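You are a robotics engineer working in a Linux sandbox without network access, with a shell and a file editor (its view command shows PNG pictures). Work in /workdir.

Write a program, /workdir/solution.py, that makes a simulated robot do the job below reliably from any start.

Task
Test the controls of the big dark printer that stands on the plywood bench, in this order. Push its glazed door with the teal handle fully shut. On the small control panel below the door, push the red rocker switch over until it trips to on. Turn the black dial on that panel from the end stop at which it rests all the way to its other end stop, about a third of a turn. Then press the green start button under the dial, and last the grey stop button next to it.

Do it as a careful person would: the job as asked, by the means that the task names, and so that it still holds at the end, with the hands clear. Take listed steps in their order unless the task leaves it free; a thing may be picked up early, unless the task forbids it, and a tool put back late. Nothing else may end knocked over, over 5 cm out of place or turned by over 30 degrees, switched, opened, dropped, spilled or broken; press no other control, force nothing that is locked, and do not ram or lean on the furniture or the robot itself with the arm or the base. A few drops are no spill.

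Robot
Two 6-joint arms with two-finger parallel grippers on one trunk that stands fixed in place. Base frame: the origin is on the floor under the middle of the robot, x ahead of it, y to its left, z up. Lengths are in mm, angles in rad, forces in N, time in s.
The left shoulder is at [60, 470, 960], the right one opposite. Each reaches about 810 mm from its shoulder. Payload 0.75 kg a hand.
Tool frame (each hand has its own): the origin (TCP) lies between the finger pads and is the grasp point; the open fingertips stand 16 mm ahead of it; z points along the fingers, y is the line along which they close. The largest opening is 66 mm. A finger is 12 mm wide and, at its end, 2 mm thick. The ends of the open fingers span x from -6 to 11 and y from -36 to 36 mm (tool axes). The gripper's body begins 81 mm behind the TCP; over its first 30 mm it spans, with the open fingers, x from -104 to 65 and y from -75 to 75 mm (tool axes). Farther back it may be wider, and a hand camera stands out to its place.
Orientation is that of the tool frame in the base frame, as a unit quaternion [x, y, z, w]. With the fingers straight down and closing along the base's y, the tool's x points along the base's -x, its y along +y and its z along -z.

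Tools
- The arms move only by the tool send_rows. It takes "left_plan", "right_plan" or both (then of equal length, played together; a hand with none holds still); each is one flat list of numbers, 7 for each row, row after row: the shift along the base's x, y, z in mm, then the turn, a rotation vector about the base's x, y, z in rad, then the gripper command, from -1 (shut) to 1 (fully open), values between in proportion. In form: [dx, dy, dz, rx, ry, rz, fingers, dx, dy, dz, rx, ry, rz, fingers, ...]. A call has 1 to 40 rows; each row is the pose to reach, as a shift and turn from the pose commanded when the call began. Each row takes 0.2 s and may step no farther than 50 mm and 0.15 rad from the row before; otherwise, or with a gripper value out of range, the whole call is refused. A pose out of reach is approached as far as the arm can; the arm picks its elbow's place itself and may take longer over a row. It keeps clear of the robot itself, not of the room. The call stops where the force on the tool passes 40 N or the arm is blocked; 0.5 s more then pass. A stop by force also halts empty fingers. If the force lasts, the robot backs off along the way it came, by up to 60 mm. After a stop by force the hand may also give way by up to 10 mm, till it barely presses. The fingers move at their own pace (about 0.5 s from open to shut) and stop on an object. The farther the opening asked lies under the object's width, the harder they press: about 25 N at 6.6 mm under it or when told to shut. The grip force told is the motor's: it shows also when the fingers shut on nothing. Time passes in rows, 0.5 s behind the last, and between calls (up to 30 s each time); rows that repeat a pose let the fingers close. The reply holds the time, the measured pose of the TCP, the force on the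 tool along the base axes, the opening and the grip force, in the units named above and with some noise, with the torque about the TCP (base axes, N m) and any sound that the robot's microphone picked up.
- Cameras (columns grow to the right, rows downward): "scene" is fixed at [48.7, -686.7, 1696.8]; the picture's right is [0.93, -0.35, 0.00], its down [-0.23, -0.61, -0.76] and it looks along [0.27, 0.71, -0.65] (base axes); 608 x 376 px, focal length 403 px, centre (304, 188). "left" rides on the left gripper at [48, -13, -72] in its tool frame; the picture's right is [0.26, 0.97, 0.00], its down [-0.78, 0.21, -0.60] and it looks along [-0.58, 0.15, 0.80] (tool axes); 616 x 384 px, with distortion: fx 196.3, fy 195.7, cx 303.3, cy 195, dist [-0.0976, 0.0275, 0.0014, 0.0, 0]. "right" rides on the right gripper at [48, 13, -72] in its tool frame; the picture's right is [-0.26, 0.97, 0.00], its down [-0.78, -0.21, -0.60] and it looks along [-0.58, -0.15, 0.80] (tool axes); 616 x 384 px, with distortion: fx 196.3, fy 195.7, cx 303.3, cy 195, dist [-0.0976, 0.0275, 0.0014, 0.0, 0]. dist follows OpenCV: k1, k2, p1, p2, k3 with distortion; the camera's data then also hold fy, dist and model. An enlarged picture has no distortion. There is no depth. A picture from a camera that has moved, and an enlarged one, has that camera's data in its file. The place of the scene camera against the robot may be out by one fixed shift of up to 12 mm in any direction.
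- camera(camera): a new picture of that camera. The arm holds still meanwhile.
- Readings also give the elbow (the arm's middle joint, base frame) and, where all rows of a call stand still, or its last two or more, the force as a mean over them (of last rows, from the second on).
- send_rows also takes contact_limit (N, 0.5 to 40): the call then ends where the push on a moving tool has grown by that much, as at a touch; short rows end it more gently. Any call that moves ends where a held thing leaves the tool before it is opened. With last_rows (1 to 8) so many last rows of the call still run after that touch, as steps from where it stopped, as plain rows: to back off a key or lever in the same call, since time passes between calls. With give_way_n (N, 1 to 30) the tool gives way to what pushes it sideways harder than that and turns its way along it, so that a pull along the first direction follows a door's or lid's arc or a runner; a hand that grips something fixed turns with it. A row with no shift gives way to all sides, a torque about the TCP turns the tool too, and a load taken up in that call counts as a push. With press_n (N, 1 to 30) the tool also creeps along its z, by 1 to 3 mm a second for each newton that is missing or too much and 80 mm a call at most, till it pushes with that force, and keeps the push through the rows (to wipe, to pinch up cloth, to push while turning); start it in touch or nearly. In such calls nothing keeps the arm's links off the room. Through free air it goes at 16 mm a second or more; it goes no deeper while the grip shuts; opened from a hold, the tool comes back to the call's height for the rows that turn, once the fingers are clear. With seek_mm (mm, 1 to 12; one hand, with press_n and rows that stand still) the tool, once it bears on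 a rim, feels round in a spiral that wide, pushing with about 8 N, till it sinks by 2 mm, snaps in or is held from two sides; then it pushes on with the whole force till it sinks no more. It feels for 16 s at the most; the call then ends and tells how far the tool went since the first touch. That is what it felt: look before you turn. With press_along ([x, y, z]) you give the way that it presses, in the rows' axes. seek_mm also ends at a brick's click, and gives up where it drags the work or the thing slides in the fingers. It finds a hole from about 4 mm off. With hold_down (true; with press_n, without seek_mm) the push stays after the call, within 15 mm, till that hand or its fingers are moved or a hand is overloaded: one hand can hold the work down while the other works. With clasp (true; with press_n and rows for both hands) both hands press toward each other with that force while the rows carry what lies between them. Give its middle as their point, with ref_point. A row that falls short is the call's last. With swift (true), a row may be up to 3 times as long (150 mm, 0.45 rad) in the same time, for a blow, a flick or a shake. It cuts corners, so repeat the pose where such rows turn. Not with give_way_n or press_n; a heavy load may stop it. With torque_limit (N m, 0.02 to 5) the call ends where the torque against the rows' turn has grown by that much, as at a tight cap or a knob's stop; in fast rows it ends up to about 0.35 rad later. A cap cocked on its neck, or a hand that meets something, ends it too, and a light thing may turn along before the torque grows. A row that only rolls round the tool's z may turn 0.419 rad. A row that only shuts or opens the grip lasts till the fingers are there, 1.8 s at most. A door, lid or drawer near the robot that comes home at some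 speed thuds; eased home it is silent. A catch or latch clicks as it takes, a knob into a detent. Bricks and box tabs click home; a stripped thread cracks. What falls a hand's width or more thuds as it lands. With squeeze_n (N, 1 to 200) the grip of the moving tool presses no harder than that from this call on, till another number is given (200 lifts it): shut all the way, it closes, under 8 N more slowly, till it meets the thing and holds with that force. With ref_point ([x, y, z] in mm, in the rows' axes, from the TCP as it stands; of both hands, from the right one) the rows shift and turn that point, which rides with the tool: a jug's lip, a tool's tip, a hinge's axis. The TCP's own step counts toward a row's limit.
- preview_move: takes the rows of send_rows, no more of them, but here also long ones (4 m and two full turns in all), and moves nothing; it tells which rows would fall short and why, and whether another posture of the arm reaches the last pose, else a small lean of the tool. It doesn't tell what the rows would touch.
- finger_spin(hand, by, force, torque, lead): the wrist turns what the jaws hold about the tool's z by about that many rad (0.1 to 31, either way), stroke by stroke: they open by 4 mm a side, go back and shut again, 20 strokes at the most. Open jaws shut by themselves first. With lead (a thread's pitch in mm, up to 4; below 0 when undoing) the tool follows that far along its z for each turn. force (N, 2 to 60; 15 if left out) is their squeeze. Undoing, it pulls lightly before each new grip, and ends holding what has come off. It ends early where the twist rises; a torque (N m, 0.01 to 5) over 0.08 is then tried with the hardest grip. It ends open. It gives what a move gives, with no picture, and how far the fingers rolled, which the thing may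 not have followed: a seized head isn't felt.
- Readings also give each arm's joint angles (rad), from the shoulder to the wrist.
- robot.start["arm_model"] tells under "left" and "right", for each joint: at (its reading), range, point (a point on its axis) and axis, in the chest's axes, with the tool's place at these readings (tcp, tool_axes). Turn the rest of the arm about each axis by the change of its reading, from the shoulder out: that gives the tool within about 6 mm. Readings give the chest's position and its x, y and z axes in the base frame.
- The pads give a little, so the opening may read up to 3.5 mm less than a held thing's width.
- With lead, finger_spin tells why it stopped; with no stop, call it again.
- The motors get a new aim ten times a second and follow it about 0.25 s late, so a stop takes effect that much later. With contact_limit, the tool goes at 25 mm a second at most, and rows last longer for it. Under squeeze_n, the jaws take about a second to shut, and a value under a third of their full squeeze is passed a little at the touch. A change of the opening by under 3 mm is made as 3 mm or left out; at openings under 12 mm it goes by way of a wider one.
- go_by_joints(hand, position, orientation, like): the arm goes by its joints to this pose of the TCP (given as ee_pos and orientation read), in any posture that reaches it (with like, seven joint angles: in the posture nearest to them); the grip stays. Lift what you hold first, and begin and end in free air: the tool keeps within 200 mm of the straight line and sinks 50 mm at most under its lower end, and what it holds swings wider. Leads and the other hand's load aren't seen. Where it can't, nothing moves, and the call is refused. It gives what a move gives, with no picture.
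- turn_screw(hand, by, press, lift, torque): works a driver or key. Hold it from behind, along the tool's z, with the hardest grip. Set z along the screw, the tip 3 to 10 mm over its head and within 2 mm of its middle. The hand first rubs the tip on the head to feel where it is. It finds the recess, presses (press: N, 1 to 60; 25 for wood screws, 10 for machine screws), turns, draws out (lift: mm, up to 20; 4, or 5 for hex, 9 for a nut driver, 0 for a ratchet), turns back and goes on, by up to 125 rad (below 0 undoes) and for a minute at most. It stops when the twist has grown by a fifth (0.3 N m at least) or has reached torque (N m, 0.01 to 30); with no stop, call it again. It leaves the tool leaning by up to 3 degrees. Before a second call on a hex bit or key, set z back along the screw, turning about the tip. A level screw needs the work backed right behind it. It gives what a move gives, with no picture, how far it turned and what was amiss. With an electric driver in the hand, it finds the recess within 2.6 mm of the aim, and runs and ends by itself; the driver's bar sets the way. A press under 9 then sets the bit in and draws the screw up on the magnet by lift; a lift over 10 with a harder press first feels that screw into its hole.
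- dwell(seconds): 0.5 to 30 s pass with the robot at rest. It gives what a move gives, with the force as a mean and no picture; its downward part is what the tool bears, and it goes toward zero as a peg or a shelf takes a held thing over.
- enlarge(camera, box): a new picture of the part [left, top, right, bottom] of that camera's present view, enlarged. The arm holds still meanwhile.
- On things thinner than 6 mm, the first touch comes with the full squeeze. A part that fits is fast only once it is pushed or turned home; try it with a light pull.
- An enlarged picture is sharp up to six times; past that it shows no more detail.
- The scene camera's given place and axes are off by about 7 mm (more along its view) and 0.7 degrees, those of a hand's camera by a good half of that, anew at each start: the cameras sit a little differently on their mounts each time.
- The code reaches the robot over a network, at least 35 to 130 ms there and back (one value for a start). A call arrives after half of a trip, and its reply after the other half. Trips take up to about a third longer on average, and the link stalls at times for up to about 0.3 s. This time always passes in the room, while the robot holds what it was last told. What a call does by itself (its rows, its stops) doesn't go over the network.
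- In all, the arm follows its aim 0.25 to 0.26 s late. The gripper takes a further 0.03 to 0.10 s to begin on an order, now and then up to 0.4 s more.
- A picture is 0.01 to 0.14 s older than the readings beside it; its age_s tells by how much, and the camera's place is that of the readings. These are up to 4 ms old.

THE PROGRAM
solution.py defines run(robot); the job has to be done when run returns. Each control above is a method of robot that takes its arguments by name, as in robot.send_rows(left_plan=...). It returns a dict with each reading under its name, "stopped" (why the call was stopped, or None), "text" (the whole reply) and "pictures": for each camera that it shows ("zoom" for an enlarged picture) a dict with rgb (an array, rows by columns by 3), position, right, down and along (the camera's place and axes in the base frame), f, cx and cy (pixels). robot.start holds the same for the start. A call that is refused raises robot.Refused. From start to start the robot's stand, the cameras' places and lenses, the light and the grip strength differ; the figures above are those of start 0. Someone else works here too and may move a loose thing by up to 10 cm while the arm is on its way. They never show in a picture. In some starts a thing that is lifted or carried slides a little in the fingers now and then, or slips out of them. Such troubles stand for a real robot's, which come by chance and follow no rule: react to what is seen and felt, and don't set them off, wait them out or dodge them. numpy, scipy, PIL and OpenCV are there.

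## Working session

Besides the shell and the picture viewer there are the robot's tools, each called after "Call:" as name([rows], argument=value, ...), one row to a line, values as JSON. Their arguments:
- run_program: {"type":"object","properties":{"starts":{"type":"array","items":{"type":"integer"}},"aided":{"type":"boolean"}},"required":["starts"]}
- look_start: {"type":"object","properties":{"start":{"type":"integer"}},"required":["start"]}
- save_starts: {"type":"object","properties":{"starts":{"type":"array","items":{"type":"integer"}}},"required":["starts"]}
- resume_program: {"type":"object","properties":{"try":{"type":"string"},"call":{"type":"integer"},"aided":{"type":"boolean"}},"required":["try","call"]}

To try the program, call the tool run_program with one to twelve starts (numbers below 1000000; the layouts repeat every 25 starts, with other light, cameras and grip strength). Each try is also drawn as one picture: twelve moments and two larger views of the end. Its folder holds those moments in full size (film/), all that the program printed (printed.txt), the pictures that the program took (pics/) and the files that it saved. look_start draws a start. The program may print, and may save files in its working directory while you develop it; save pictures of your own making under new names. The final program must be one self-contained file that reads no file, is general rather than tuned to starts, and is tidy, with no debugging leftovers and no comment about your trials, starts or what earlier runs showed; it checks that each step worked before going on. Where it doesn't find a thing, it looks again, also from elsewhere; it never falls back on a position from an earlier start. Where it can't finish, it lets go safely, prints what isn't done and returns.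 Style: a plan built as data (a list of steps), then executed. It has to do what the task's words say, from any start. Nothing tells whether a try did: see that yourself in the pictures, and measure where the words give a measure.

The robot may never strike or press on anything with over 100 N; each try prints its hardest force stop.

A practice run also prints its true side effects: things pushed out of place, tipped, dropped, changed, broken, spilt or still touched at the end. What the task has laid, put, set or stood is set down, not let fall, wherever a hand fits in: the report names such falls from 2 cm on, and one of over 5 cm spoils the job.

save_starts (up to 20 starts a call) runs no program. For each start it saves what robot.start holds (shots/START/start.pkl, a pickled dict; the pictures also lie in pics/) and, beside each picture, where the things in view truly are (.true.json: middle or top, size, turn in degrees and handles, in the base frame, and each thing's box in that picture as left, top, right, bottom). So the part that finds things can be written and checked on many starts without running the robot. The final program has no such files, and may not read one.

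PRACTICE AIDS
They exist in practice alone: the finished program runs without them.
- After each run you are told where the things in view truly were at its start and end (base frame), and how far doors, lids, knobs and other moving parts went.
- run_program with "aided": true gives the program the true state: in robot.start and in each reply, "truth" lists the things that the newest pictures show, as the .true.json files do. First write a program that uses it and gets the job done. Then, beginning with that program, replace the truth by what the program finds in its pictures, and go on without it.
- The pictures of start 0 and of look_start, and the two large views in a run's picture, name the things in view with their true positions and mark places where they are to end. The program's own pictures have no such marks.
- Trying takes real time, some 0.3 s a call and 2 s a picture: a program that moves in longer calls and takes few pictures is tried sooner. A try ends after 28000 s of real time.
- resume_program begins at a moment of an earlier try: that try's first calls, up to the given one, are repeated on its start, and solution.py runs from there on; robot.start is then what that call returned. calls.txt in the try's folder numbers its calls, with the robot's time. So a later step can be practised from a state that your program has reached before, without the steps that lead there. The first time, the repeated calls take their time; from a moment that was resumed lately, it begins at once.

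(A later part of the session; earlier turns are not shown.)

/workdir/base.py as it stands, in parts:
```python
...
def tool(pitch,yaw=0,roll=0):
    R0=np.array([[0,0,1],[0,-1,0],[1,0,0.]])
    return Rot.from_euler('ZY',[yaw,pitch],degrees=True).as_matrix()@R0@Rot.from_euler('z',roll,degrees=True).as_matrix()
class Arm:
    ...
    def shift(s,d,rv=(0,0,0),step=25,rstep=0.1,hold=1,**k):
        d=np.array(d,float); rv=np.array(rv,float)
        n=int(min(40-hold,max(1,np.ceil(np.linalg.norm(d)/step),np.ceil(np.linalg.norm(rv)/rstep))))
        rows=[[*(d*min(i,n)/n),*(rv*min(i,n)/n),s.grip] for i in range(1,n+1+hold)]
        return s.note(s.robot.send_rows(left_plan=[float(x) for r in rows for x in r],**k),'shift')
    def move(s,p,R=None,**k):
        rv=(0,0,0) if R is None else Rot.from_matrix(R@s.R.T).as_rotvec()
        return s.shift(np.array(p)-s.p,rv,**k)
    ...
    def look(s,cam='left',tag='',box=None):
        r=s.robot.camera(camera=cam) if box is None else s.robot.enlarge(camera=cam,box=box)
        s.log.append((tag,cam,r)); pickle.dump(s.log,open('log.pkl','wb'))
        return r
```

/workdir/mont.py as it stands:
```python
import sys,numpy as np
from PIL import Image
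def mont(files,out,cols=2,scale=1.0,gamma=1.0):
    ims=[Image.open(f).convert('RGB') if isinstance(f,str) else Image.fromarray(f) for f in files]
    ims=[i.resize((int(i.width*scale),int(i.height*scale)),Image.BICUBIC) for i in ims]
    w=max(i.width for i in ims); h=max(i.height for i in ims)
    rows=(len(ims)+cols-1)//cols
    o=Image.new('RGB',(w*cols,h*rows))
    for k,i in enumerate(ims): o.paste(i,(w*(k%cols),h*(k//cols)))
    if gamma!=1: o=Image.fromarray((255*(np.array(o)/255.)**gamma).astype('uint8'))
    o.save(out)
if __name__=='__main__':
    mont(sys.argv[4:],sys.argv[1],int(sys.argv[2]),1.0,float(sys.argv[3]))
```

View /workdir/v/m.png

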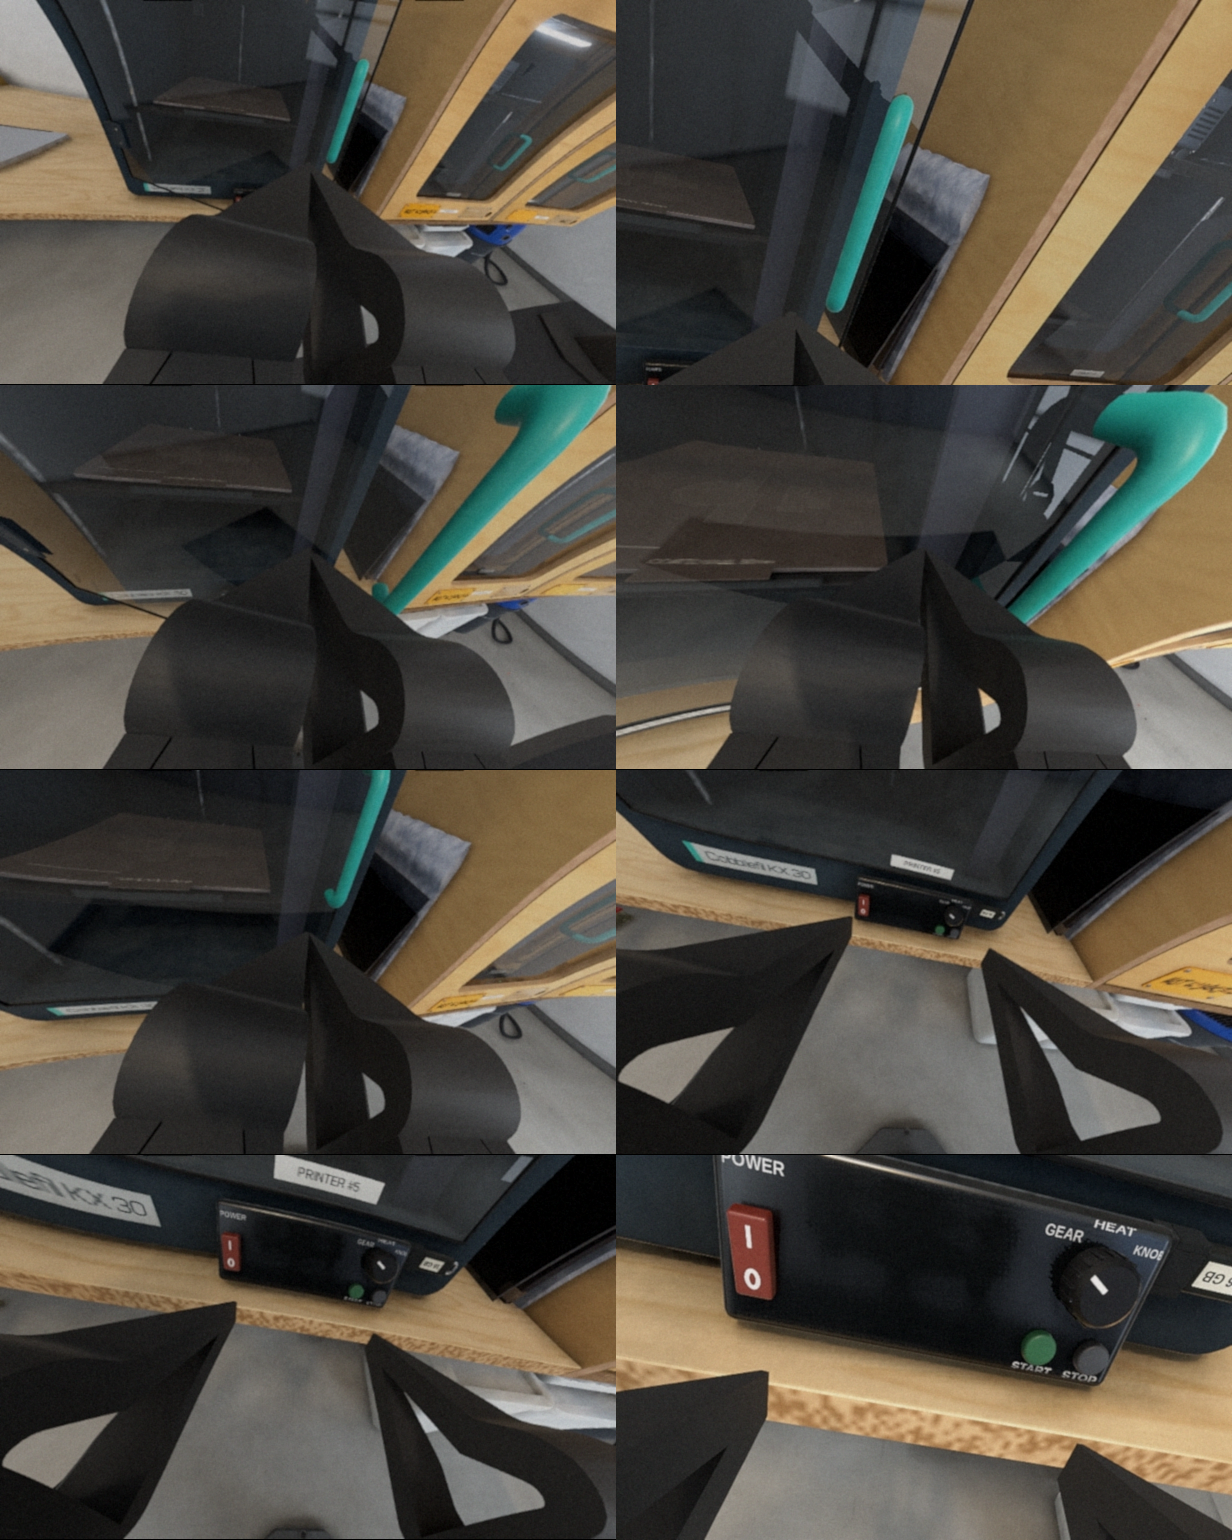

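```bash
cd /workdir; python3 -c "
import pickle, numpy as np
from scipy.spatial.transform import Rotation as Rot
np.set_printoptions(precision=2,suppress=True,linewidth=200)
for i in range(40):
    s=pickle.load(open(f'shots/{i}/start.pkl','rb'))
    R=Rot.from_quat(s['left_orientation']).as_matrix(); p=np.array(s['left_ee_pos'])
    c=s['pictures']['left']
    print(i,R.T@(c['position']-p),R.T@c['along'],R.T@c['right'],c['f'],c['fy'],c['cx'],c['cy'],c.get('dist')[:3],c['rgb'].shape, c['rgb'].reshape(-1,3).mean(0))
"; cat runs/005_start0/pics/*zoom.json; ls runs/005_start0/pics/
```

```text
0 [ 48.68 -13.01 -73.02] [-0.58  0.15  0.8 ] [ 0.26  0.97 -0.  ] 196.3 195.7 303.3 195.0 [-0.1   0.03  0.  ] (384, 616, 3) [83.28 79.93 74.46]
1 [ 48.02 -13.2  -73.42] [-0.58  0.15  0.8 ] [0.26 0.97 0.  ] 196.3 195.7 303.3 195.0 [-0.1   0.03  0.  ] (384, 616, 3) [146.57 140.35 128.82]
2 [ 48.11 -13.14 -73.19] [-0.58  0.16  0.8 ] [ 0.26  0.97 -0.  ] 196.3 195.7 303.3 195.0 [-0.1   0.03  0.  ] (384, 616, 3) [95.72 93.53 87.82]
3 [ 47.99 -12.56 -72.56] [-0.58  0.15  0.8 ] [0.25 0.97 0.  ] 196.3 195.7 303.3 195.0 [-0.1   0.03  0.  ] (384, 616, 3) [116.83 114.23 108.3 ]
4 [ 48.47 -12.96 -73.14] [-0.58  0.15  0.8 ] [0.26 0.97 0.  ] 196.3 195.7 303.3 195.0 [-0.1   0.03  0.  ] (384, 616, 3) [120.04 116.98 109.32]
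5 [ 47.71 -12.7  -73.21] [-0.58  0.15  0.8 ] [ 0.26  0.97 -0.  ] 196.3 195.7 303.3 195.0 [-0.1   0.03  0.  ] (384, 616, 3) [117.77 114.34 105.41]
6 [ 47.87 -13.06 -73.04] [-0.58  0.15  0.8 ] [ 0.26  0.97 -0.  ] 196.3 195.7 303.3 195.0 [-0.1   0.03  0.  ] (384, 616, 3) [ 99.59 100.01  97.09]
7 [ 47.66 -12.84 -72.8 ] [-0.58  0.15  0.8 ] [ 0.26  0.97 -0.  ] 196.3 195.7 303.3 195.0 [-0.1   0.03  0.  ] (384, 616, 3) [109.   103.67  95.67]
8 [ 48.52 -13.24 -73.38] [-0.58  0.15  0.8 ] [ 0.26  0.97 -0.  ] 196.3 195.7 303.3 195.0 [-0.1   0.03  0.  ] (384, 616, 3) [105.12 101.78  96.38]
9 [ 48.71 -12.96 -73.39] [-0.58  0.15  0.8 ] [ 0.26  0.97 -0.  ] 196.3 195.7 303.3 195.0 [-0.1   0.03  0.  ] (384, 616, 3) [116.94 115.96 110.27]
10 [ 48.66 -13.24 -73.09] [-0.58  0.15  0.8 ] [0.26 0.97 0.  ] 196.3 195.7 303.3 195.0 [-0.1   0.03  0.  ] (384, 616, 3) [125.12 113.94 101.35]
11 [ 47.79 -12.21 -73.31] [-0.57  0.15  0.8 ] [ 0.26  0.97 -0.  ] 196.3 195.7 303.3 195.0 [-0.1   0.03  0.  ] (384, 616, 3) [123.21 126.35 123.69]
12 [ 48.32 -12.36 -73.39] [-0.58  0.15  0.8 ] [0.26 0.97 0.  ] 196.3 195.7 303.3 195.0 [-0.1   0.03  0.  ] (384, 616, 3) [102.3  100.38  94.76]
13 [ 47.64 -13.4  -73.52] [-0.57  0.15  0.8 ] [ 0.26  0.97 -0.  ] 196.3 195.7 303.3 195.0 [-0.1   0.03  0.  ] (384, 616, 3) [100.74 100.99  96.89]
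14 [ 48.17 -12.87 -73.11] [-0.58  0.15  0.8 ] [0.25 0.97 0.  ] 196.3 195.7 303.3 195.0 [-0.1   0.03  0.  ] (384, 616, 3) [107.46 105.36  99.97]
15 [ 48.29 -12.9  -73.02] [-0.58  0.15  0.8 ] [0.26 0.97 0.  ] 196.3 195.7 303.3 195.0 [-0.1   0.03  0.  ] (384, 616, 3) [115.78 113.28 104.53]
16 [ 47.99 -12.71 -73.22] [-0.58  0.15  0.8 ] [ 0.26  0.97 -0.  ] 196.3 195.7 303.3 195.0 [-0.1   0.03  0.  ] (384, 616, 3) [110.27 108.25 102.52]
17 [ 47.89 -12.94 -73.09] [-0.58  0.15  0.8 ] [ 0.26  0.97 -0.  ] 196.3 195.7 303.3 195.0 [-0.1   0.03  0.  ] (384, 616, 3) [112.65 115.33 113.12]
18 [ 48.61 -12.84 -73.08] [-0.58  0.15  0.8 ] [ 0.26  0.97 -0.  ] 196.3 195.7 303.3 195.0 [-0.1   0.03  0.  ] (384, 616, 3) [100.39  96.78  89.56]
19 [ 48.92 -13.   -73.41] [-0.58  0.15  0.8 ] [ 0.26  0.97 -0.  ] 196.3 195.7 303.3 195.0 [-0.1   0.03  0.  ] (384, 616, 3) [130.96 128.26 120.02]
20 [ 48.17 -13.45 -73.09] [-0.58  0.15  0.8 ] [ 0.26  0.97 -0.  ] 196.3 195.7 303.3 195.0 [-0.1   0.03  0.  ] (384, 616, 3) [114.45 110.89 103.8 ]
21 [ 47.74 -13.35 -73.04] [-0.57  0.15  0.8 ] [ 0.26  0.97 -0.  ] 196.3 195.7 303.3 195.0 [-0.1   0.03  0.  ] (384, 616, 3) [111.32 112.02 107.38]
22 [ 47.99 -12.76 -73.09] [-0.58  0.15  0.8 ] [ 0.25  0.97 -0.  ] 196.3 195.7 303.3 195.0 [-0.1   0.03  0.  ] (384, 616, 3) [104.74 105.87 102.35]
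23 [ 48.19 -13.45 -73.14] [-0.58  0.15  0.8 ] [ 0.26  0.97 -0.  ] 196.3 195.7 303.3 195.0 [-0.1   0.03  0.  ] (384, 616, 3) [112.39 109.46 104.53]
24 [ 48.12 -12.14 -73.19] [-0.58  0.15  0.8 ] [ 0.26  0.97 -0.  ] 196.3 195.7 303.3 195.0 [-0.1   0.03  0.  ] (384, 616, 3) [120.74 117.59 110.4 ]
25 [ 48.57 -13.56 -73.29] [-0.58  0.15  0.8 ] [0.26 0.97 0.  ] 196.3 195.7 303.3 195.0 [-0.1   0.03  0.  ] (384, 616, 3) [113.16 115.86 114.92]
26 [ 48.11 -12.5  -72.92] [-0.58  0.15  0.8 ] [0.25 0.97 0.  ] 196.3 195.7 303.3 195.0 [-0.1   0.03  0.  ] (384, 616, 3) [116.2  108.55  97.85]
27 [ 47.91 -12.44 -73.09] [-0.57  0.15  0.8 ] [ 0.26  0.97 -0.  ] 196.3 195.7 303.3 195.0 [-0.1   0.03  0.  ] (384, 616, 3) [116.4 113.9 109.7]
28 [ 47.96 -12.4  -73.12] [-0.58  0.15  0.8 ] [0.25 0.97 0.  ] 196.3 195.7 303.3 195.0 [-0.1   0.03  0.  ] (384, 616, 3) [111.14 109.75 104.4 ]
29 [ 48.56 -12.96 -72.94] [-0.57  0.15  0.8 ] [ 0.26  0.97 -0.  ] 196.3 195.7 303.3 195.0 [-0.1   0.03  0.  ] (384, 616, 3) [132.52 123.21 111.51]
30 [ 48.21 -12.54 -72.89] [-0.58  0.15  0.8 ] [0.26 0.97 0.  ] 196.3 195.7 303.3 195.0 [-0.1   0.03  0.  ] (384, 616, 3) [110.55 105.64  97.24]
31 [ 48.55 -13.02 -73.06] [-0.58  0.15  0.8 ] [0.25 0.97 0.  ] 196.3 195.7 303.3 195.0 [-0.1   0.03  0.  ] (384, 616, 3) [152.31 144.75 134.44]
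32 [ 48.47 -12.3  -73.21] [-0.58  0.15  0.8 ] [ 0.26  0.97 -0.  ] 196.3 195.7 303.3 195.0 [-0.1   0.03  0.  ] (384, 616, 3) [109.2  108.27 103.42]
33 [ 48.72 -12.5  -73.31] [-0.58  0.15  0.8 ] [0.25 0.97 0.  ] 196.3 195.7 303.3 195.0 [-0.1   0.03  0.  ] (384, 616, 3) [108.85 101.46  91.5 ]
34 [ 47.62 -12.56 -73.24] [-0.58  0.15  0.8 ] [0.26 0.97 0.  ] 196.3 195.7 303.3 195.0 [-0.1   0.03  0.  ] (384, 616, 3) [106.51 102.51  96.55]
35 [ 48.62 -13.42 -73.12] [-0.58  0.15  0.8 ] [0.26 0.97 0.  ] 196.3 195.7 303.3 195.0 [-0.1   0.03  0.  ] (384, 616, 3) [116.4  114.9  109.02]
36 [ 48.54 -13.51 -73.31] [-0.58  0.15  0.8 ] [ 0.26  0.97 -0.  ] 196.3 195.7 303.3 195.0 [-0.1   0.03  0.  ] (384, 616, 3) [113.71 112.1  106.2 ]
37 [ 48.54 -12.21 -73.46] [-0.58  0.15  0.8 ] [0.26 0.97 0.  ] 196.3 195.7 303.3 195.0 [-0.1   0.03  0.  ] (384, 616, 3) [118.88 119.08 113.97]
38 [ 48.74 -12.6  -72.71] [-0.58  0.15  0.8 ] [ 0.26  0.97 -0.  ] 196.3 195.7 303.3 195.0 [-0.1   0.03  0.  ] (384, 616, 3) [112.39 107.79  99.69]
39 [ 47.77 -12.7  -73.21] [-0.58  0.15  0.8 ] [0.26 0.97 0.  ] 196.3 195.7 303.3 195.0 [-0.1   0.03  0.  ] (384, 616, 3) [107.93 108.94 107.24]
{"position": [122.0, 200.5, 1168.5], "right": [-0.1584, -0.9518, 0.263], "down": [-0.6286, -0.1082, -0.7702], "along": [0.7614, -0.2872, -0.5811], "f": 381.1, "cx": 165.2, "cy": 375.0, "age_s": 0.114}{"position": [360.8, 175.0, 918.4], "right": [0.0687, -0.9686, 0.2391], "down": [-0.7895, -0.1994, -0.5805], "along": [0.6098, -0.1489, -0.7784], "f": 438.1, "cx": 303.7, "cy": 326.9, "age_s": 0.119}000_left.json
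000_left.png
000_right.json
000_right.png
000_scene.json
000_scene.png
004_left.json
004_left.png
005_zoom.json
005_zoom.png
007_left.json
007_left.png
012_scene.json
012_scene.png
018_scene.json
018_scene.png
021_scene.json
021_scene.png
024_scene.json
024_scene.png
027_scene.json
027_scene.png
028_left.json
028_left.png
030_left.json
030_left.png
032_left.json
032_left.png
033_scene.json
033_scene.png
035_left.json
035_left.png
036_scene.json
036_scene.png
037_zoom.json
037_zoom.png
```

```bash
cd /workdir; tail -3 runs/005_start0/calls.txt; cat > body.py <<'E'
def run(robot):
    a=Arm(robot)
    dial=np.array([510,104,844.])
    a.move(dial+[-110,55,20],tool(16,0))
    a.look(tag='p1'); a.look(tag='p1',box=[190,30,430,180])
    a.move(dial+[-70,55,-15],tool(5,0))
    a.look(tag='p2'); a.look(tag='p2',box=[160,0,460,187])
    a.move(dial+[-70,0,-10],tool(16,0))
    a.look(tag='p3'); a.look(tag='p3',box=[220,40,400,152])
    a.move(dial+[-70,112,-10],tool(16,0))
    a.look(tag='p4'); a.look(tag='p4',box=[220,40,400,152])
    a.move(dial+[-150,100,150],tool(55,0))
    a.look(tag='fo'); a.look(tag='fo',box=[210,110,400,230])
    a.grip=0; a.shift((0,0,0),hold=4)
    a.look(tag='fh',box=[210,110,400,230])
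    a.grip=-1; a.shift((0,0,0),hold=6)
    a.look(tag='fc',box=[210,110,400,230])
    a.grip=-1; a.shift((0,0,0),hold=6,squeeze_n=3)
    a.look(tag='fc3',box=[210,110,400,230])
E
cat base.py body.py > solution.py
```

```text
32 33.0 s camera
33 33.1 s camera
34 33.2 s enlarge
```

Call:
resume_program(try="005_start0", call=34, aided=true)

```text
start 0: the program ran to its end; ended at 48 s after 21 calls; force stops 1, the hardest at 40 N; side effects: none; picture: runs/006_start0/film.png
truly, at the start (base frame, mm): bench printer door middle [439.0, 258.0, 1142.0], turned to 25.0 degrees (shut 0.0, open 120.0); bench printer file dial middle [501.0, 104.0, 846.0], turned to -60.0 degrees (shut -60.0, open 60.0); bench printer start button middle [502.0, 114.0, 820.0], slid to -0.0 (shut 0.0, open 2.0); bench printer stop button middle [502.0, 93.0, 820.0], slid to -0.0 (shut 0.0, open 2.0); lower left cabinet door middle [490.0, -468.0, 1094.0], turned to 0.0 degrees (shut 0.0, open 112.0); printer two door middle [540.0, -441.0, 1095.0], turned to 0.0 degrees (shut 0.0, open 88.0)
truly, at the end (base frame, mm): bench printer door middle [530.0, 239.0, 1142.0], turned to -0.0 degrees (shut 0.0, open 120.0); bench printer power switch middle [503.0, 216.0, 832.0], turned to -12.0 degrees (shut -12.0, open 12.0); bench printer file dial middle [501.0, 104.0, 846.0], turned to -60.0 degrees (shut -60.0, open 60.0); bench printer start button middle [502.0, 114.0, 820.0], slid to -0.0 (shut 0.0, open 2.0); bench printer stop button middle [502.0, 93.0, 820.0], slid to -0.0 (shut 0.0, open 2.0); lower left cabinet door middle [490.0, -468.0, 1094.0], turned to 0.0 degrees (shut 0.0, open 112.0); printer two door middle [540.0, -441.0, 1095.0], turned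 to 0.0 degrees (shut 0.0, open 88.0); memory stick middle [523.0, 54.0, 851.0], turned 90.0 degrees; large print sheet middle [751.0, 255.0, 1021.0], turned -90.0 degrees; bench printer heated bed middle [758.0, 254.0, 1002.0], slid to -0.0 (shut -114.0, open 223.0); bench printer gantry middle [675.0, 243.0, 1297.0], slid to 0.0 (shut -35.0, open 325.0)
truly, parts that move: bench printer door turns from 0 (shut) to 120 (open) degrees: 25 at the start, -0 to 25 on the way, -0 at the end; bench printer file dial turns from -60 (shut) to 60 (open) degrees: -60 at the start, -60 to -60 on the way, -60 at the end; bench printer start button slides from 0 (shut) to 2 (open) mm: -0 at the start, -0 to -0 on the way, -0 at the end; bench printer stop button slides from 0 (shut) to 2 (open) mm: -0 at the start, -0 to -0 on the way, -0 at the end; lower left cabinet door turns from 0 (shut) to 112 (open) degrees: 0 at the start, 0 to 0 on the way, 0 at the end; printer two door turns from 0 (shut) to 88 (open) degrees: 0 at the start, 0 to 0 on the way, 0 at the end; bench printer gantry slides from -35 (shut) to 325 (open) mm: 0 at the start, 0 to 0 on the way, 0 at the end; bench printer heated bed slides from -114 (shut) to 223 (open) mm: -0 at the start, -0 to -0 on the way, -0 at the end
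shift t 34.1 p [401.8, 158.2, 849.9] F [5.9, -9.0, -12.0] T [-0.09, 0.35, -0.29] w 65.5 0.0 q [1.122, 0.586, 0.0, 2.101, -1.845, 1.119, -0.478] stop None {"left joints allow a turn about the tool's z of": [2.443, -3.491], 'stops so far': '1, the hardest at 40 N'} []
shift t 35.7 p [437.5, 157.5, 841.1] F [-5.9, 6.9, 8.7] T [0.0, 0.45, -0.01] w 65.5 0.1 q [1.051, 0.757, 0.0, 2.009, -2.037, 1.309, -0.319] stop None {"left joints allow a turn about the tool's z of": [2.618, -3.316], 'stops so far': '1, the hardest at 40 N'} []
shift t 37.2 p [440.8, 106.6, 829.0] F [-4.7, 9.3, 4.1] T [0.04, -0.37, 0.1] w 65.5 0.1 q [1.094, 0.761, 0.0, 1.817, -1.831, 1.093, -0.569] stop None {"left joints allow a turn about the tool's z of": [2.443, -3.491], 'stops so far': '1, the hardest at 40 N'} []
shift t 39.1 p [438.6, 213.5, 826.5] F [4.7, -8.4, -12.6] T [-0.04, 0.44, -0.02] w 65.5 0.1 q [0.939, 0.616, 0.0, 2.201, -2.091, 1.091, -0.311] stop None {"left joints allow a turn about the tool's z of": [2.618, -3.316], 'stops so far': '1, the hardest at 40 N'} []
shift t 41.6 p [362.1, 201.8, 994.8] F [-0.3, -2.6, -8.6] T [-0.24, -0.2, -0.2] w 65.5 0.0 q [0.97, -0.035, 0.0, 1.96, -0.639, 0.962, -1.854] stop None {"left joints allow a turn about the tool's z of": [1.222, -4.887], 'stops so far': '1, the hardest at 40 N'} []
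shift t 43.5 p [362.0, 201.5, 996.0] F [0.4, -1.9, -9.4] T [-0.21, -0.18, -0.25] w 32.5 0.0 q [0.97, -0.035, 0.0, 1.957, -0.635, 0.965, -1.854] stop None {"left joints allow a turn about the tool's z of": [1.222, -4.887], 'stops so far': '1, the hardest at 40 N'} []
shift t 45.7 p [362.3, 201.5, 996.6] F [2.3, -2.7, -5.6] T [-0.19, 0.04, -0.09] w 0.0 20.2 q [0.97, -0.037, 0.0, 1.955, -0.635, 0.965, -1.854] stop None {"left joints allow a turn about the tool's z of": [1.222, -4.887], 'stops so far': '1, the hardest at 40 N'} []
shift t 47.8 p [362.5, 201.3, 997.2] F [2.4, -3.0, -4.7] T [-0.2, 0.05, -0.08] w 0.0 19.4 q [0.97, -0.037, 0.0, 1.955, -0.635, 0.965, -1.854] stop None {"left joints allow a turn about the tool's z of": [1.222, -4.887], 'stops so far': '1, the hardest at 40 N'} []
```

```bash
cd /workdir; python3 mont.py v/m.png 2 0.8 $(ls runs/006_start0/pics/*zoom.png | tail -8)
```

```text
(no output)
```

View /workdir/v/m.png

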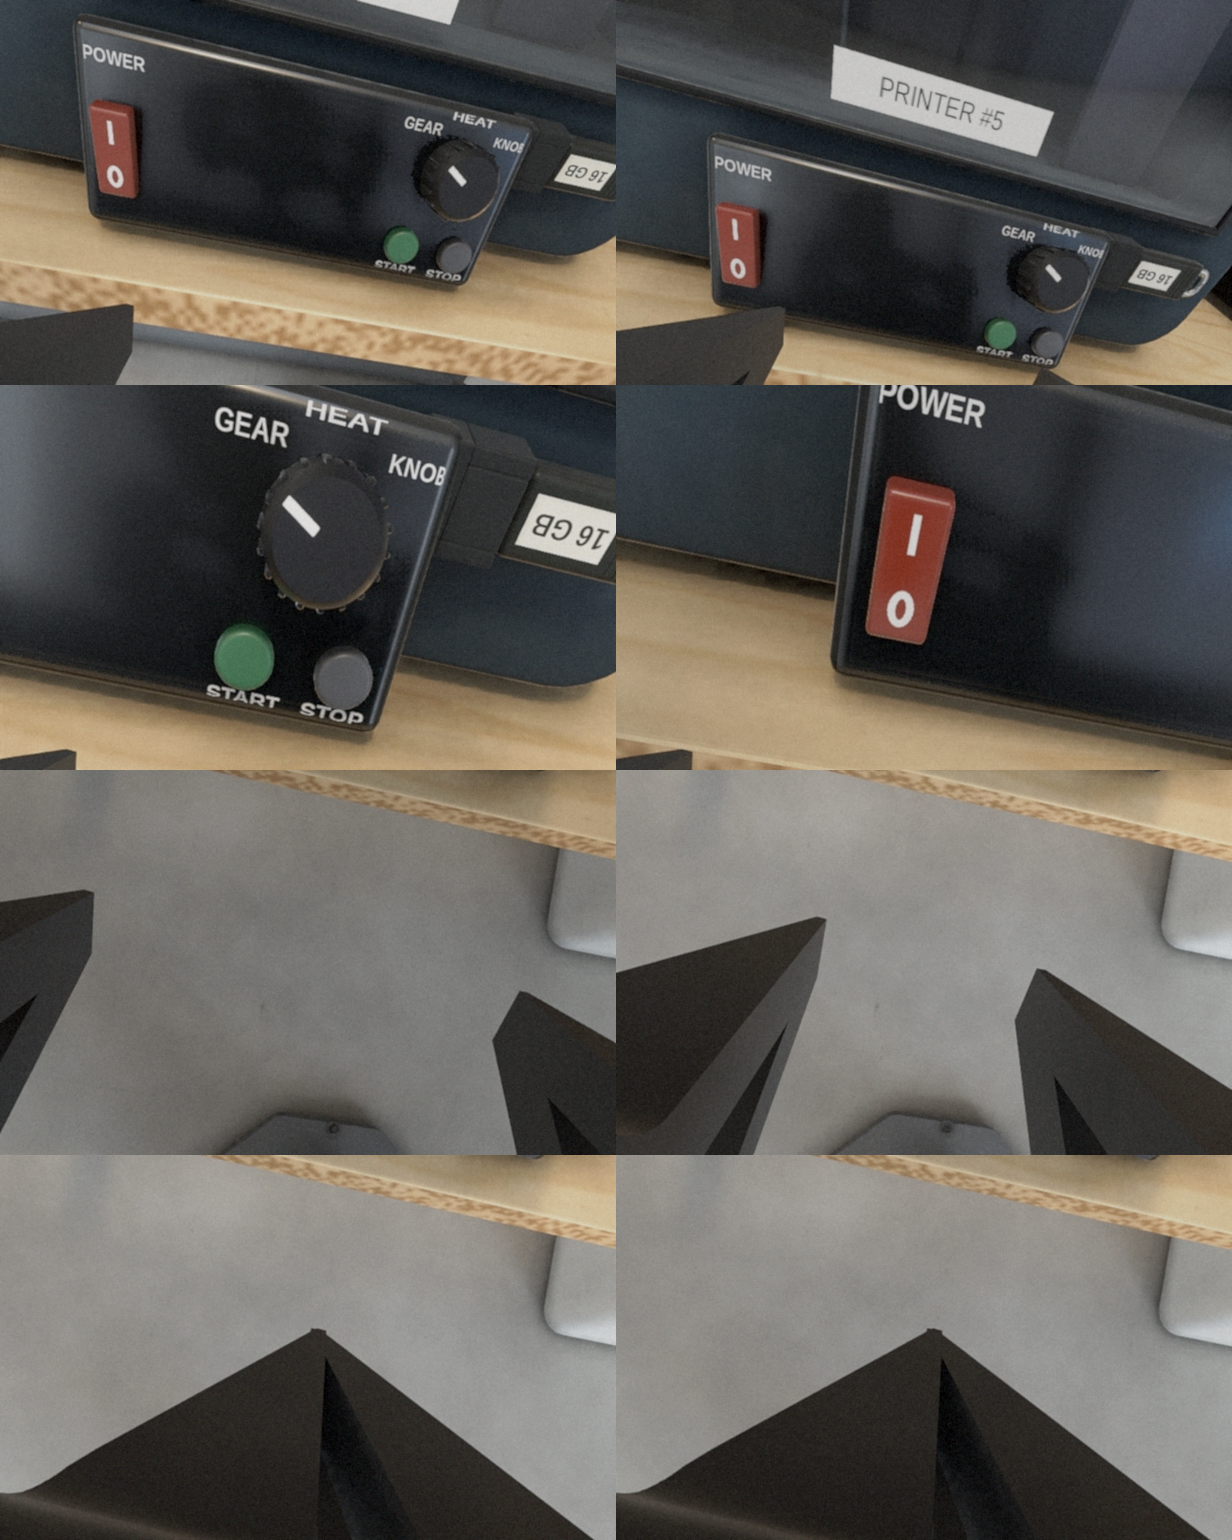

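```bash
cd /workdir; cat > meas.py <<'E'
import pickle, numpy as np, cv2
from scipy.spatial.transform import Rotation as Rot
from scipy.optimize import least_squares
np.set_printoptions(precision=2,suppress=True,linewidth=200)
L=pickle.load(open('runs/006_start0/log.pkl','rb'))
Z={t:r['pictures']['zoom'] for t,c,r in L if 'zoom' in r['pictures']}
L0=pickle.load(open('runs/005_start0/log.pkl','rb'))
Z['p0']=L0[-1][2]['pictures']['zoom']
if __name__=='__main__':
  for t,z in Z.items():
    print(t,{k:v for k,v in z.items() if k!='rgb'})
  for t in ('p0','p1','p2','p3','p4'):
    im=Z[t]['rgb']; g=im.min(2)
    m=(g>110).astype('uint8')
    n,lab,st,c=cv2.connectedComponentsWithStats(cv2.dilate(m,np.ones((3,5),'uint8')))
    print(t,[(tuple(c[i].round(1)),st[i,4]) for i in range(1,n) if 60<st[i,4]<3500].__repr__().replace('np.float64','').replace('np.int32',''))
E
python3 meas.py; python3 -c "
from meas import *
from mont import mont
mont([Z['fo']['rgb'][100:220,30:150],Z['fo']['rgb'][190:310,450:570],Z['fh']['rgb'][120:240,150:270],Z['fh']['rgb'][170:290,360:480],Z['fc']['rgb'][140:260,260:380]],'v/m.png',5,2.5,0.7)"
```

```text
p1 {'position': array([345.9, 169.2, 917.7]), 'right': array([ 0.07, -0.97,  0.22]), 'down': array([-0.79, -0.19, -0.58]), 'along': array([ 0.6 , -0.14, -0.79]), 'f': 455.1, 'cx': 290.6, 'cy': 419.8, 'age_s': 0.111}
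p2 {'position': array([369.2, 171. , 895.7]), 'right': array([ 0.02, -0.96,  0.27]), 'down': array([-0.66, -0.21, -0.72]), 'along': array([ 0.75, -0.17, -0.64]), 'f': 365.0, 'cx': 294.4, 'cy': 399.9, 'age_s': 0.095}
p3 {'position': array([383.5, 118.4, 895.5]), 'right': array([ 0.07, -0.97,  0.24]), 'down': array([-0.78, -0.21, -0.59]), 'along': array([ 0.62, -0.15, -0.77]), 'f': 606.2, 'cx': 285.0, 'cy': 518.8, 'age_s': 0.113}
p4 {'position': array([383.8, 225.5, 895.2]), 'right': array([ 0.07, -0.97,  0.23]), 'down': array([-0.8 , -0.19, -0.57]), 'along': array([ 0.59, -0.14, -0.79]), 'f': 606.2, 'cx': 285.0, 'cy': 518.8, 'age_s': 0.099}
fo {'position': array([ 359.2,  212.9, 1082.4]), 'right': array([ 0.22, -0.97,  0.13]), 'down': array([-0.97, -0.22,  0.04]), 'along': array([-0.01, -0.14, -0.99]), 'f': 604.9, 'cx': 302.2, 'cy': 274.1, 'age_s': 0.121}
fh {'position': array([ 359.1,  212.9, 1084. ]), 'right': array([ 0.23, -0.96,  0.14]), 'down': array([-0.97, -0.22,  0.04]), 'along': array([-0.01, -0.14, -0.99]), 'f': 604.9, 'cx': 302.2, 'cy': 274.1, 'age_s': 0.103}
fc {'position': array([ 359.4,  212.9, 1084.5]), 'right': array([ 0.23, -0.96,  0.14]), 'down': array([-0.97, -0.22,  0.04]), 'along': array([-0.  , -0.14, -0.99]), 'f': 604.9, 'cx': 302.2, 'cy': 274.1, 'age_s': 0.121}
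fc3 {'position': array([ 359.4,  212.9, 1085. ]), 'right': array([ 0.23, -0.96,  0.14]), 'down': array([-0.97, -0.22,  0.04]), 'along': array([-0.  , -0.14, -0.99]), 'f': 604.9, 'cx': 302.2, 'cy': 274.1, 'age_s': 0.104}
p0 {'position': array([360.8, 175. , 918.4]), 'right': array([ 0.07, -0.97,  0.24]), 'down': array([-0.79, -0.2 , -0.58]), 'along': array([ 0.61, -0.15, -0.78]), 'f': 438.1, 'cx': 303.7, 'cy': 326.9, 'age_s': 0.119}
p0 [(((140.5), (8.6)), (913)), (((263.6), (12.1)), (726)), (((497.9), (72.3)), (487)), (((447.6), (77.1)), (585)), (((131.9), (81.4)), (250)), (((532.2), (97.3)), (400)), (((598.0), (123.1)), (1092)), (((136.0), (123.5)), (412)), (((482.7), (129.6)), (283)), (((25.3), (137.0)), (947)), (((414.9), (211.8)), (289)), (((463.1), (220.8)), (268)), (((203.2), (261.9)), (113)), (((447.8), (365.8)), (286))]
p1 [(((420.5), (8.6)), (1530)), (((217.4), (56.3)), (1125)), (((113.5), (57.4)), (1068)), (((473.1), (119.6)), (468)), (((423.1), (125.3)), (565)), (((110.0), (132.4)), (239)), (((508.3), (145.0)), (401)), (((584.9), (172.3)), (1653)), (((114.7), (176.1)), (411)), (((456.9), (175.5)), (277)), (((604.3), (277.9)), (789)), (((394.5), (265.6)), (264)), (((443.1), (274.6)), (276)), (((30.8), (286.7)), (789)), (((331.1), (291.4)), (538)), (((75.7), (296.7)), (77)), (((110.9), (302.9)), (72)), (((232.6), (321.6)), (225)), (((152.4), (322.5)), (143)), (((197.5), (322.6)), (67)), (((217.1), (332.5)), (140)), (((246.2), (333.1)), (142)), (((272.4), (340.3)), (73)), (((319.9), (347.5)), (74)), (((452.2), (355.8)), (61)), (((175.6), (372.9)), (2802)), (((496.4), (364.0)), (128)), (((489.4), (376.6)), (747)), (((517.5), (366.7)), (120))]
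p2 [(((222.3), (171.6)), (789)), (((127.0), (168.1)), (858)), (((118.6), (228.9)), (199)), (((443.8), (229.8)), (323)), (((401.7), (233.1)), (414)), (((474.8), (251.2)), (280)), (((121.4), (267.9)), (353)), (((537.9), (275.6)), (1181)), (((437.1), (272.8)), (223)), (((582.0), (283.8)), (282)), (((5.7), (282.3)), (147)), (((20.8), (317.6)), (895)), (((579.6), (355.7)), (3393)), (((377.8), (350.8)), (214)), (((223.3), (370.7)), (2857)), (((421.7), (359.2)), (193)), (((537.3), (381.7)), (217))]
p3 [(((323.8), (24.9)), (1929)), (((251.0), (41.1)), (1689)), (((417.3), (84.6)), (1227)), (((300.7), (130.7)), (831)), (((241.4), (310.4)), (805)), (((330.7), (327.9)), (750)), (((600.4), (346.2)), (1003)), (((555.3), (373.6)), (2168))]
p4 [(((320.2), (18.2)), (2457)), (((286.7), (108.5)), (92)), (((298.1), (149.5)), (543)), (((284.1), (223.8)), (922)), (((11.4), (292.2)), (393)), (((86.1), (309.5)), (169)), (((5.4), (307.7)), (66)), (((151.7), (320.8)), (433))]
```

View /workdir/v/m.png

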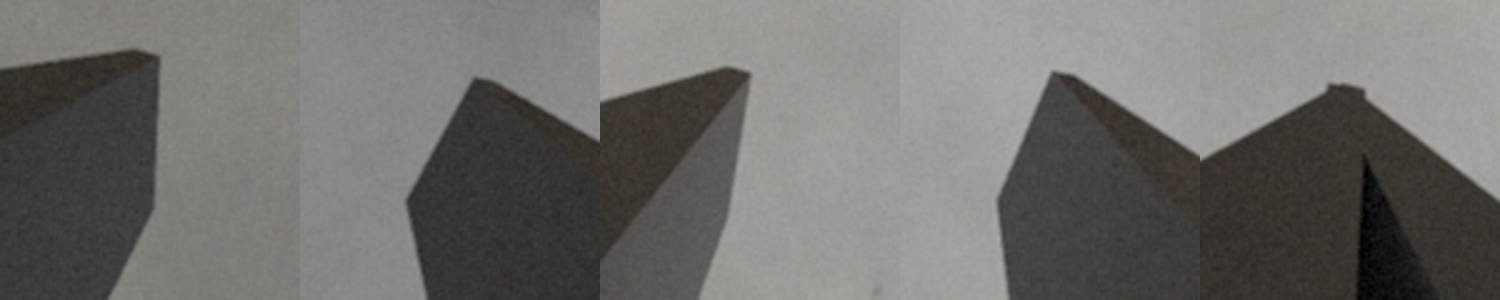

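```bash
cd /workdir; cat > meas2.py <<'E'
from meas import *
last=None; POSE={}
Rtc=np.array([[0.26,0.97,0],[-0.78,0.21,-0.60],[-0.58,0.15,0.80]])
S=pickle.load(open('shots/0/start.pkl','rb'))
R=Rot.from_quat(S['left_orientation']).as_matrix(); c=S['pictures']['left']
Rtc=np.array([c['right'],c['down'],c['along']])@R
print(Rtc.round(4).tolist())
z=Z['fo']
def proj(P,z): return np.c_[P[:,0]/P[:,2]*z['f']+z['cx'],P[:,1]/P[:,2]*z['f']+z['cy']]
obs=np.array([(94,122.8),(91.6,182.8),(519.6,221.2),(492.4,270.4),(210.4,149.2),(201.2,204.8),(420.8,198.4),(398.8,250.4)])-.5
def model(x,free):
    P=[]
    hw=x[3] if free>0 else 6; dw=x[4] if free>1 else 0; dz=x[5] if free>2 else 0
    for w in (65.5,32.5):
        for s in (-1,1):
            for e in (1,-1): P.append((e*hw,s*(w+dw)/2,16+dz*e))
    return proj((np.array(P)-x[:3])@Rtc.T,z)
for free in range(4):
    r=least_squares(lambda x:(model(x,free)-obs).ravel(),[48,-13,-72,6,0,0]); print(free,r.x,np.abs(r.fun).max())
# panel
F={'p0':dict(GEAR=(447.6,77.1),HEAT=(497.9,72.3),KNOB=(532.2,97.3),I=(131.9,81.4),O=(136,123.5),PTR=(482.7,129.6),START=(414.9,211.8),STOP=(463.1,220.8)),
'p1':dict(POWER=(113.5,57.4),GEAR=(423.1,125.3),HEAT=(473.1,119.6),KNOB=(508.3,145),I=(110,132.4),O=(114.7,176.1),PTR=(456.9,175.5),START=(394.5,265.6),STOP=(443.1,274.6)),
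'p2':dict(POWER=(127,168.1),GEAR=(401.7,233.1),HEAT=(443.8,229.8),KNOB=(474.8,251.2),I=(118.6,228.9),O=(121.4,267.9),PTR=(437.1,272.8),START=(377.8,350.8),STOP=(421.7,359.2)),
'p3':dict(GEAR=(251,41.1),KNOB=(417.3,84.6),PTR=(300.7,130.7),START=(241.4,310.4),STOP=(330.7,327.9)),
'p4':dict(I=(298.1,149.5),O=(284.1,223.8))}
for t in F:
    im=Z[t]['rgb'].astype(float); r_,g,b=im.transpose(2,0,1)
    for nm,m in (('GREEN',(g>1.35*r_)&(g>1.2*b)&(g>40)),('RED',(r_>1.9*g)&(r_>50))):
        n,lab,st,c=cv2.connectedComponentsWithStats(m.astype('uint8'))
        if n>1 and st[1:,4].max()>300:
            i=1+st[1:,4].argmax(); h=cv2.convexHull(np.argwhere(lab==i)[:,::-1].astype('int32')); M=cv2.moments(h)
            F[t][nm]=(M['m10']/M['m00'],M['m01']/M['m00'])
names=sorted({k for f in F.values() for k in f})
t16=np.radians(16); A=np.array([[0,-1,0],[np.sin(t16),0,np.cos(t16)],[-np.cos(t16),0,np.sin(t16)]]) # right, up, out
O=np.array([510,104,844.])
init=dict(POWER=(-110,17,0),GEAR=(-14,18,0),HEAT=(0,22,0),KNOB=(15,17,0),I=(-112,-6,6),O=(-112,-19,4),PTR=(-5,3,18),START=(-10,-32,0),STOP=(10,-32,0),GREEN=(-10.5,-25,4),RED=(-112,-12,4))
def res(x):
    P=x[:3*len(names)].reshape(-1,3); out=[]
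    for k,t in enumerate(F):
        z=Z[t]; d=x[3*len(names)+6*k:][:6]
        Rc=np.array([z['right'],z['down'],z['along']])@Rot.from_rotvec(d[3:]).as_matrix().T
        for n,uv in F[t].items():
            W=O+P[names.index(n)]@A
            out+=list(proj(((W-z['position']-d[:3])@Rc.T)[None],z)[0]-uv)
        if k: out+=list((d[:3]-x[3*len(names):][:3])/2)+list((d[3:]-x[3*len(names)+3:][:3])/0.01)
    g=lambda n:P[names.index(n)]
    out+=[10*g(n)[2] for n in ('POWER','GEAR','KNOB','START','STOP')]
    out+=[10*(g('I')[0]+112),10*(g('O')[0]+112),10*(g('GREEN')[0]+10.5),5*(g('GREEN')[1]+25),10*(g('START')[1]-g('STOP')[1])]
    return np.array(out)
x0=np.r_[np.array([init[n] for n in names],float).ravel(),np.zeros(6*len(F))]
r=least_squares(res,x0); print('rms',np.sqrt((r.fun**2).mean()),np.abs(r.fun).max())
for n,p in zip(names,r.x[:3*len(names)].reshape(-1,3)): print(n,p)
for t,d in zip(F,r.x[3*len(names):].reshape(-1,6)): print(t,d[:3],np.degrees(d[3:]))
# rectified views
from mont import mont
ims=[]
for t,h in (('p1',0),('p3',0),('p3',18),('p3',4.5)):
    k=list(F).index(t); d=r.x[3*len(names)+6*k:][:6]; z=Z[t]
    Rc=np.array([z['right'],z['down'],z['along']])@Rot.from_rotvec(d[3:]).as_matrix().T
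    u,v=np.meshgrid(np.arange(-125,25,.2),np.arange(30,-45,-.2))
    W=O+np.stack([u,v,0*u+h],-1).reshape(-1,3)@A
    uv=proj((W-z['position']-d[:3])@Rc.T,z).reshape(*u.shape,2).astype('float32')
    im=cv2.remap(z['rgb'],uv[...,0],uv[...,1],cv2.INTER_LINEAR)
    im[::50,:,2]=160; im[:,25::50,2]=160
    ims.append(im)
mont(ims,'v/m.png',2,1,0.7)
E
python3 meas2.py
```

```text
[[0.255, 0.967, -0.0006], [-0.7754, 0.2042, -0.5977], [-0.5777, 0.1529, 0.8017]]
0 [ 45.31 -13.16 -65.85   6.     0.     0.  ] 7.474026576243432
1 [ 44.85 -13.08 -65.22   4.89   0.     0.  ] 1.4058722089750262
2 [ 44.79 -13.06 -65.11   4.88  -0.07   0.  ] 1.4185628293881933
3 [ 44.79 -13.06 -65.11   4.9   -0.07  -0.04] 1.418351628581135
rms 0.2040949969149232 0.8150060321580952
GEAR [-15.33  11.82  -0.  ]
GREEN [-10.5  -25.     2.73]
HEAT [ 0.11 16.19 -0.46]
I [-111.99   -6.7     9.46]
KNOB [14.54 11.71  0.  ]
O [-112.01  -19.47    6.85]
POWER [-112.57   11.49    0.  ]
PTR [-5.12  2.3  17.93]
RED [-111.93  -10.97    5.34]
START [ -9.75 -33.77  -0.  ]
STOP [ 10.23 -33.76   0.  ]
p0 [ 2.88 -3.42 -4.52] [ 2.83  1.49 -1.92]
p1 [ 2.81 -3.3  -4.6 ] [ 2.8   1.47 -1.93]
p2 [ 3.38 -2.28 -3.46] [ 3.07  1.31 -1.52]
p3 [ 3.05 -3.55 -4.28] [ 2.75  1.34 -1.89]
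p4 [ 2.94 -3.05 -5.14] [ 2.81  1.63 -1.86]
```

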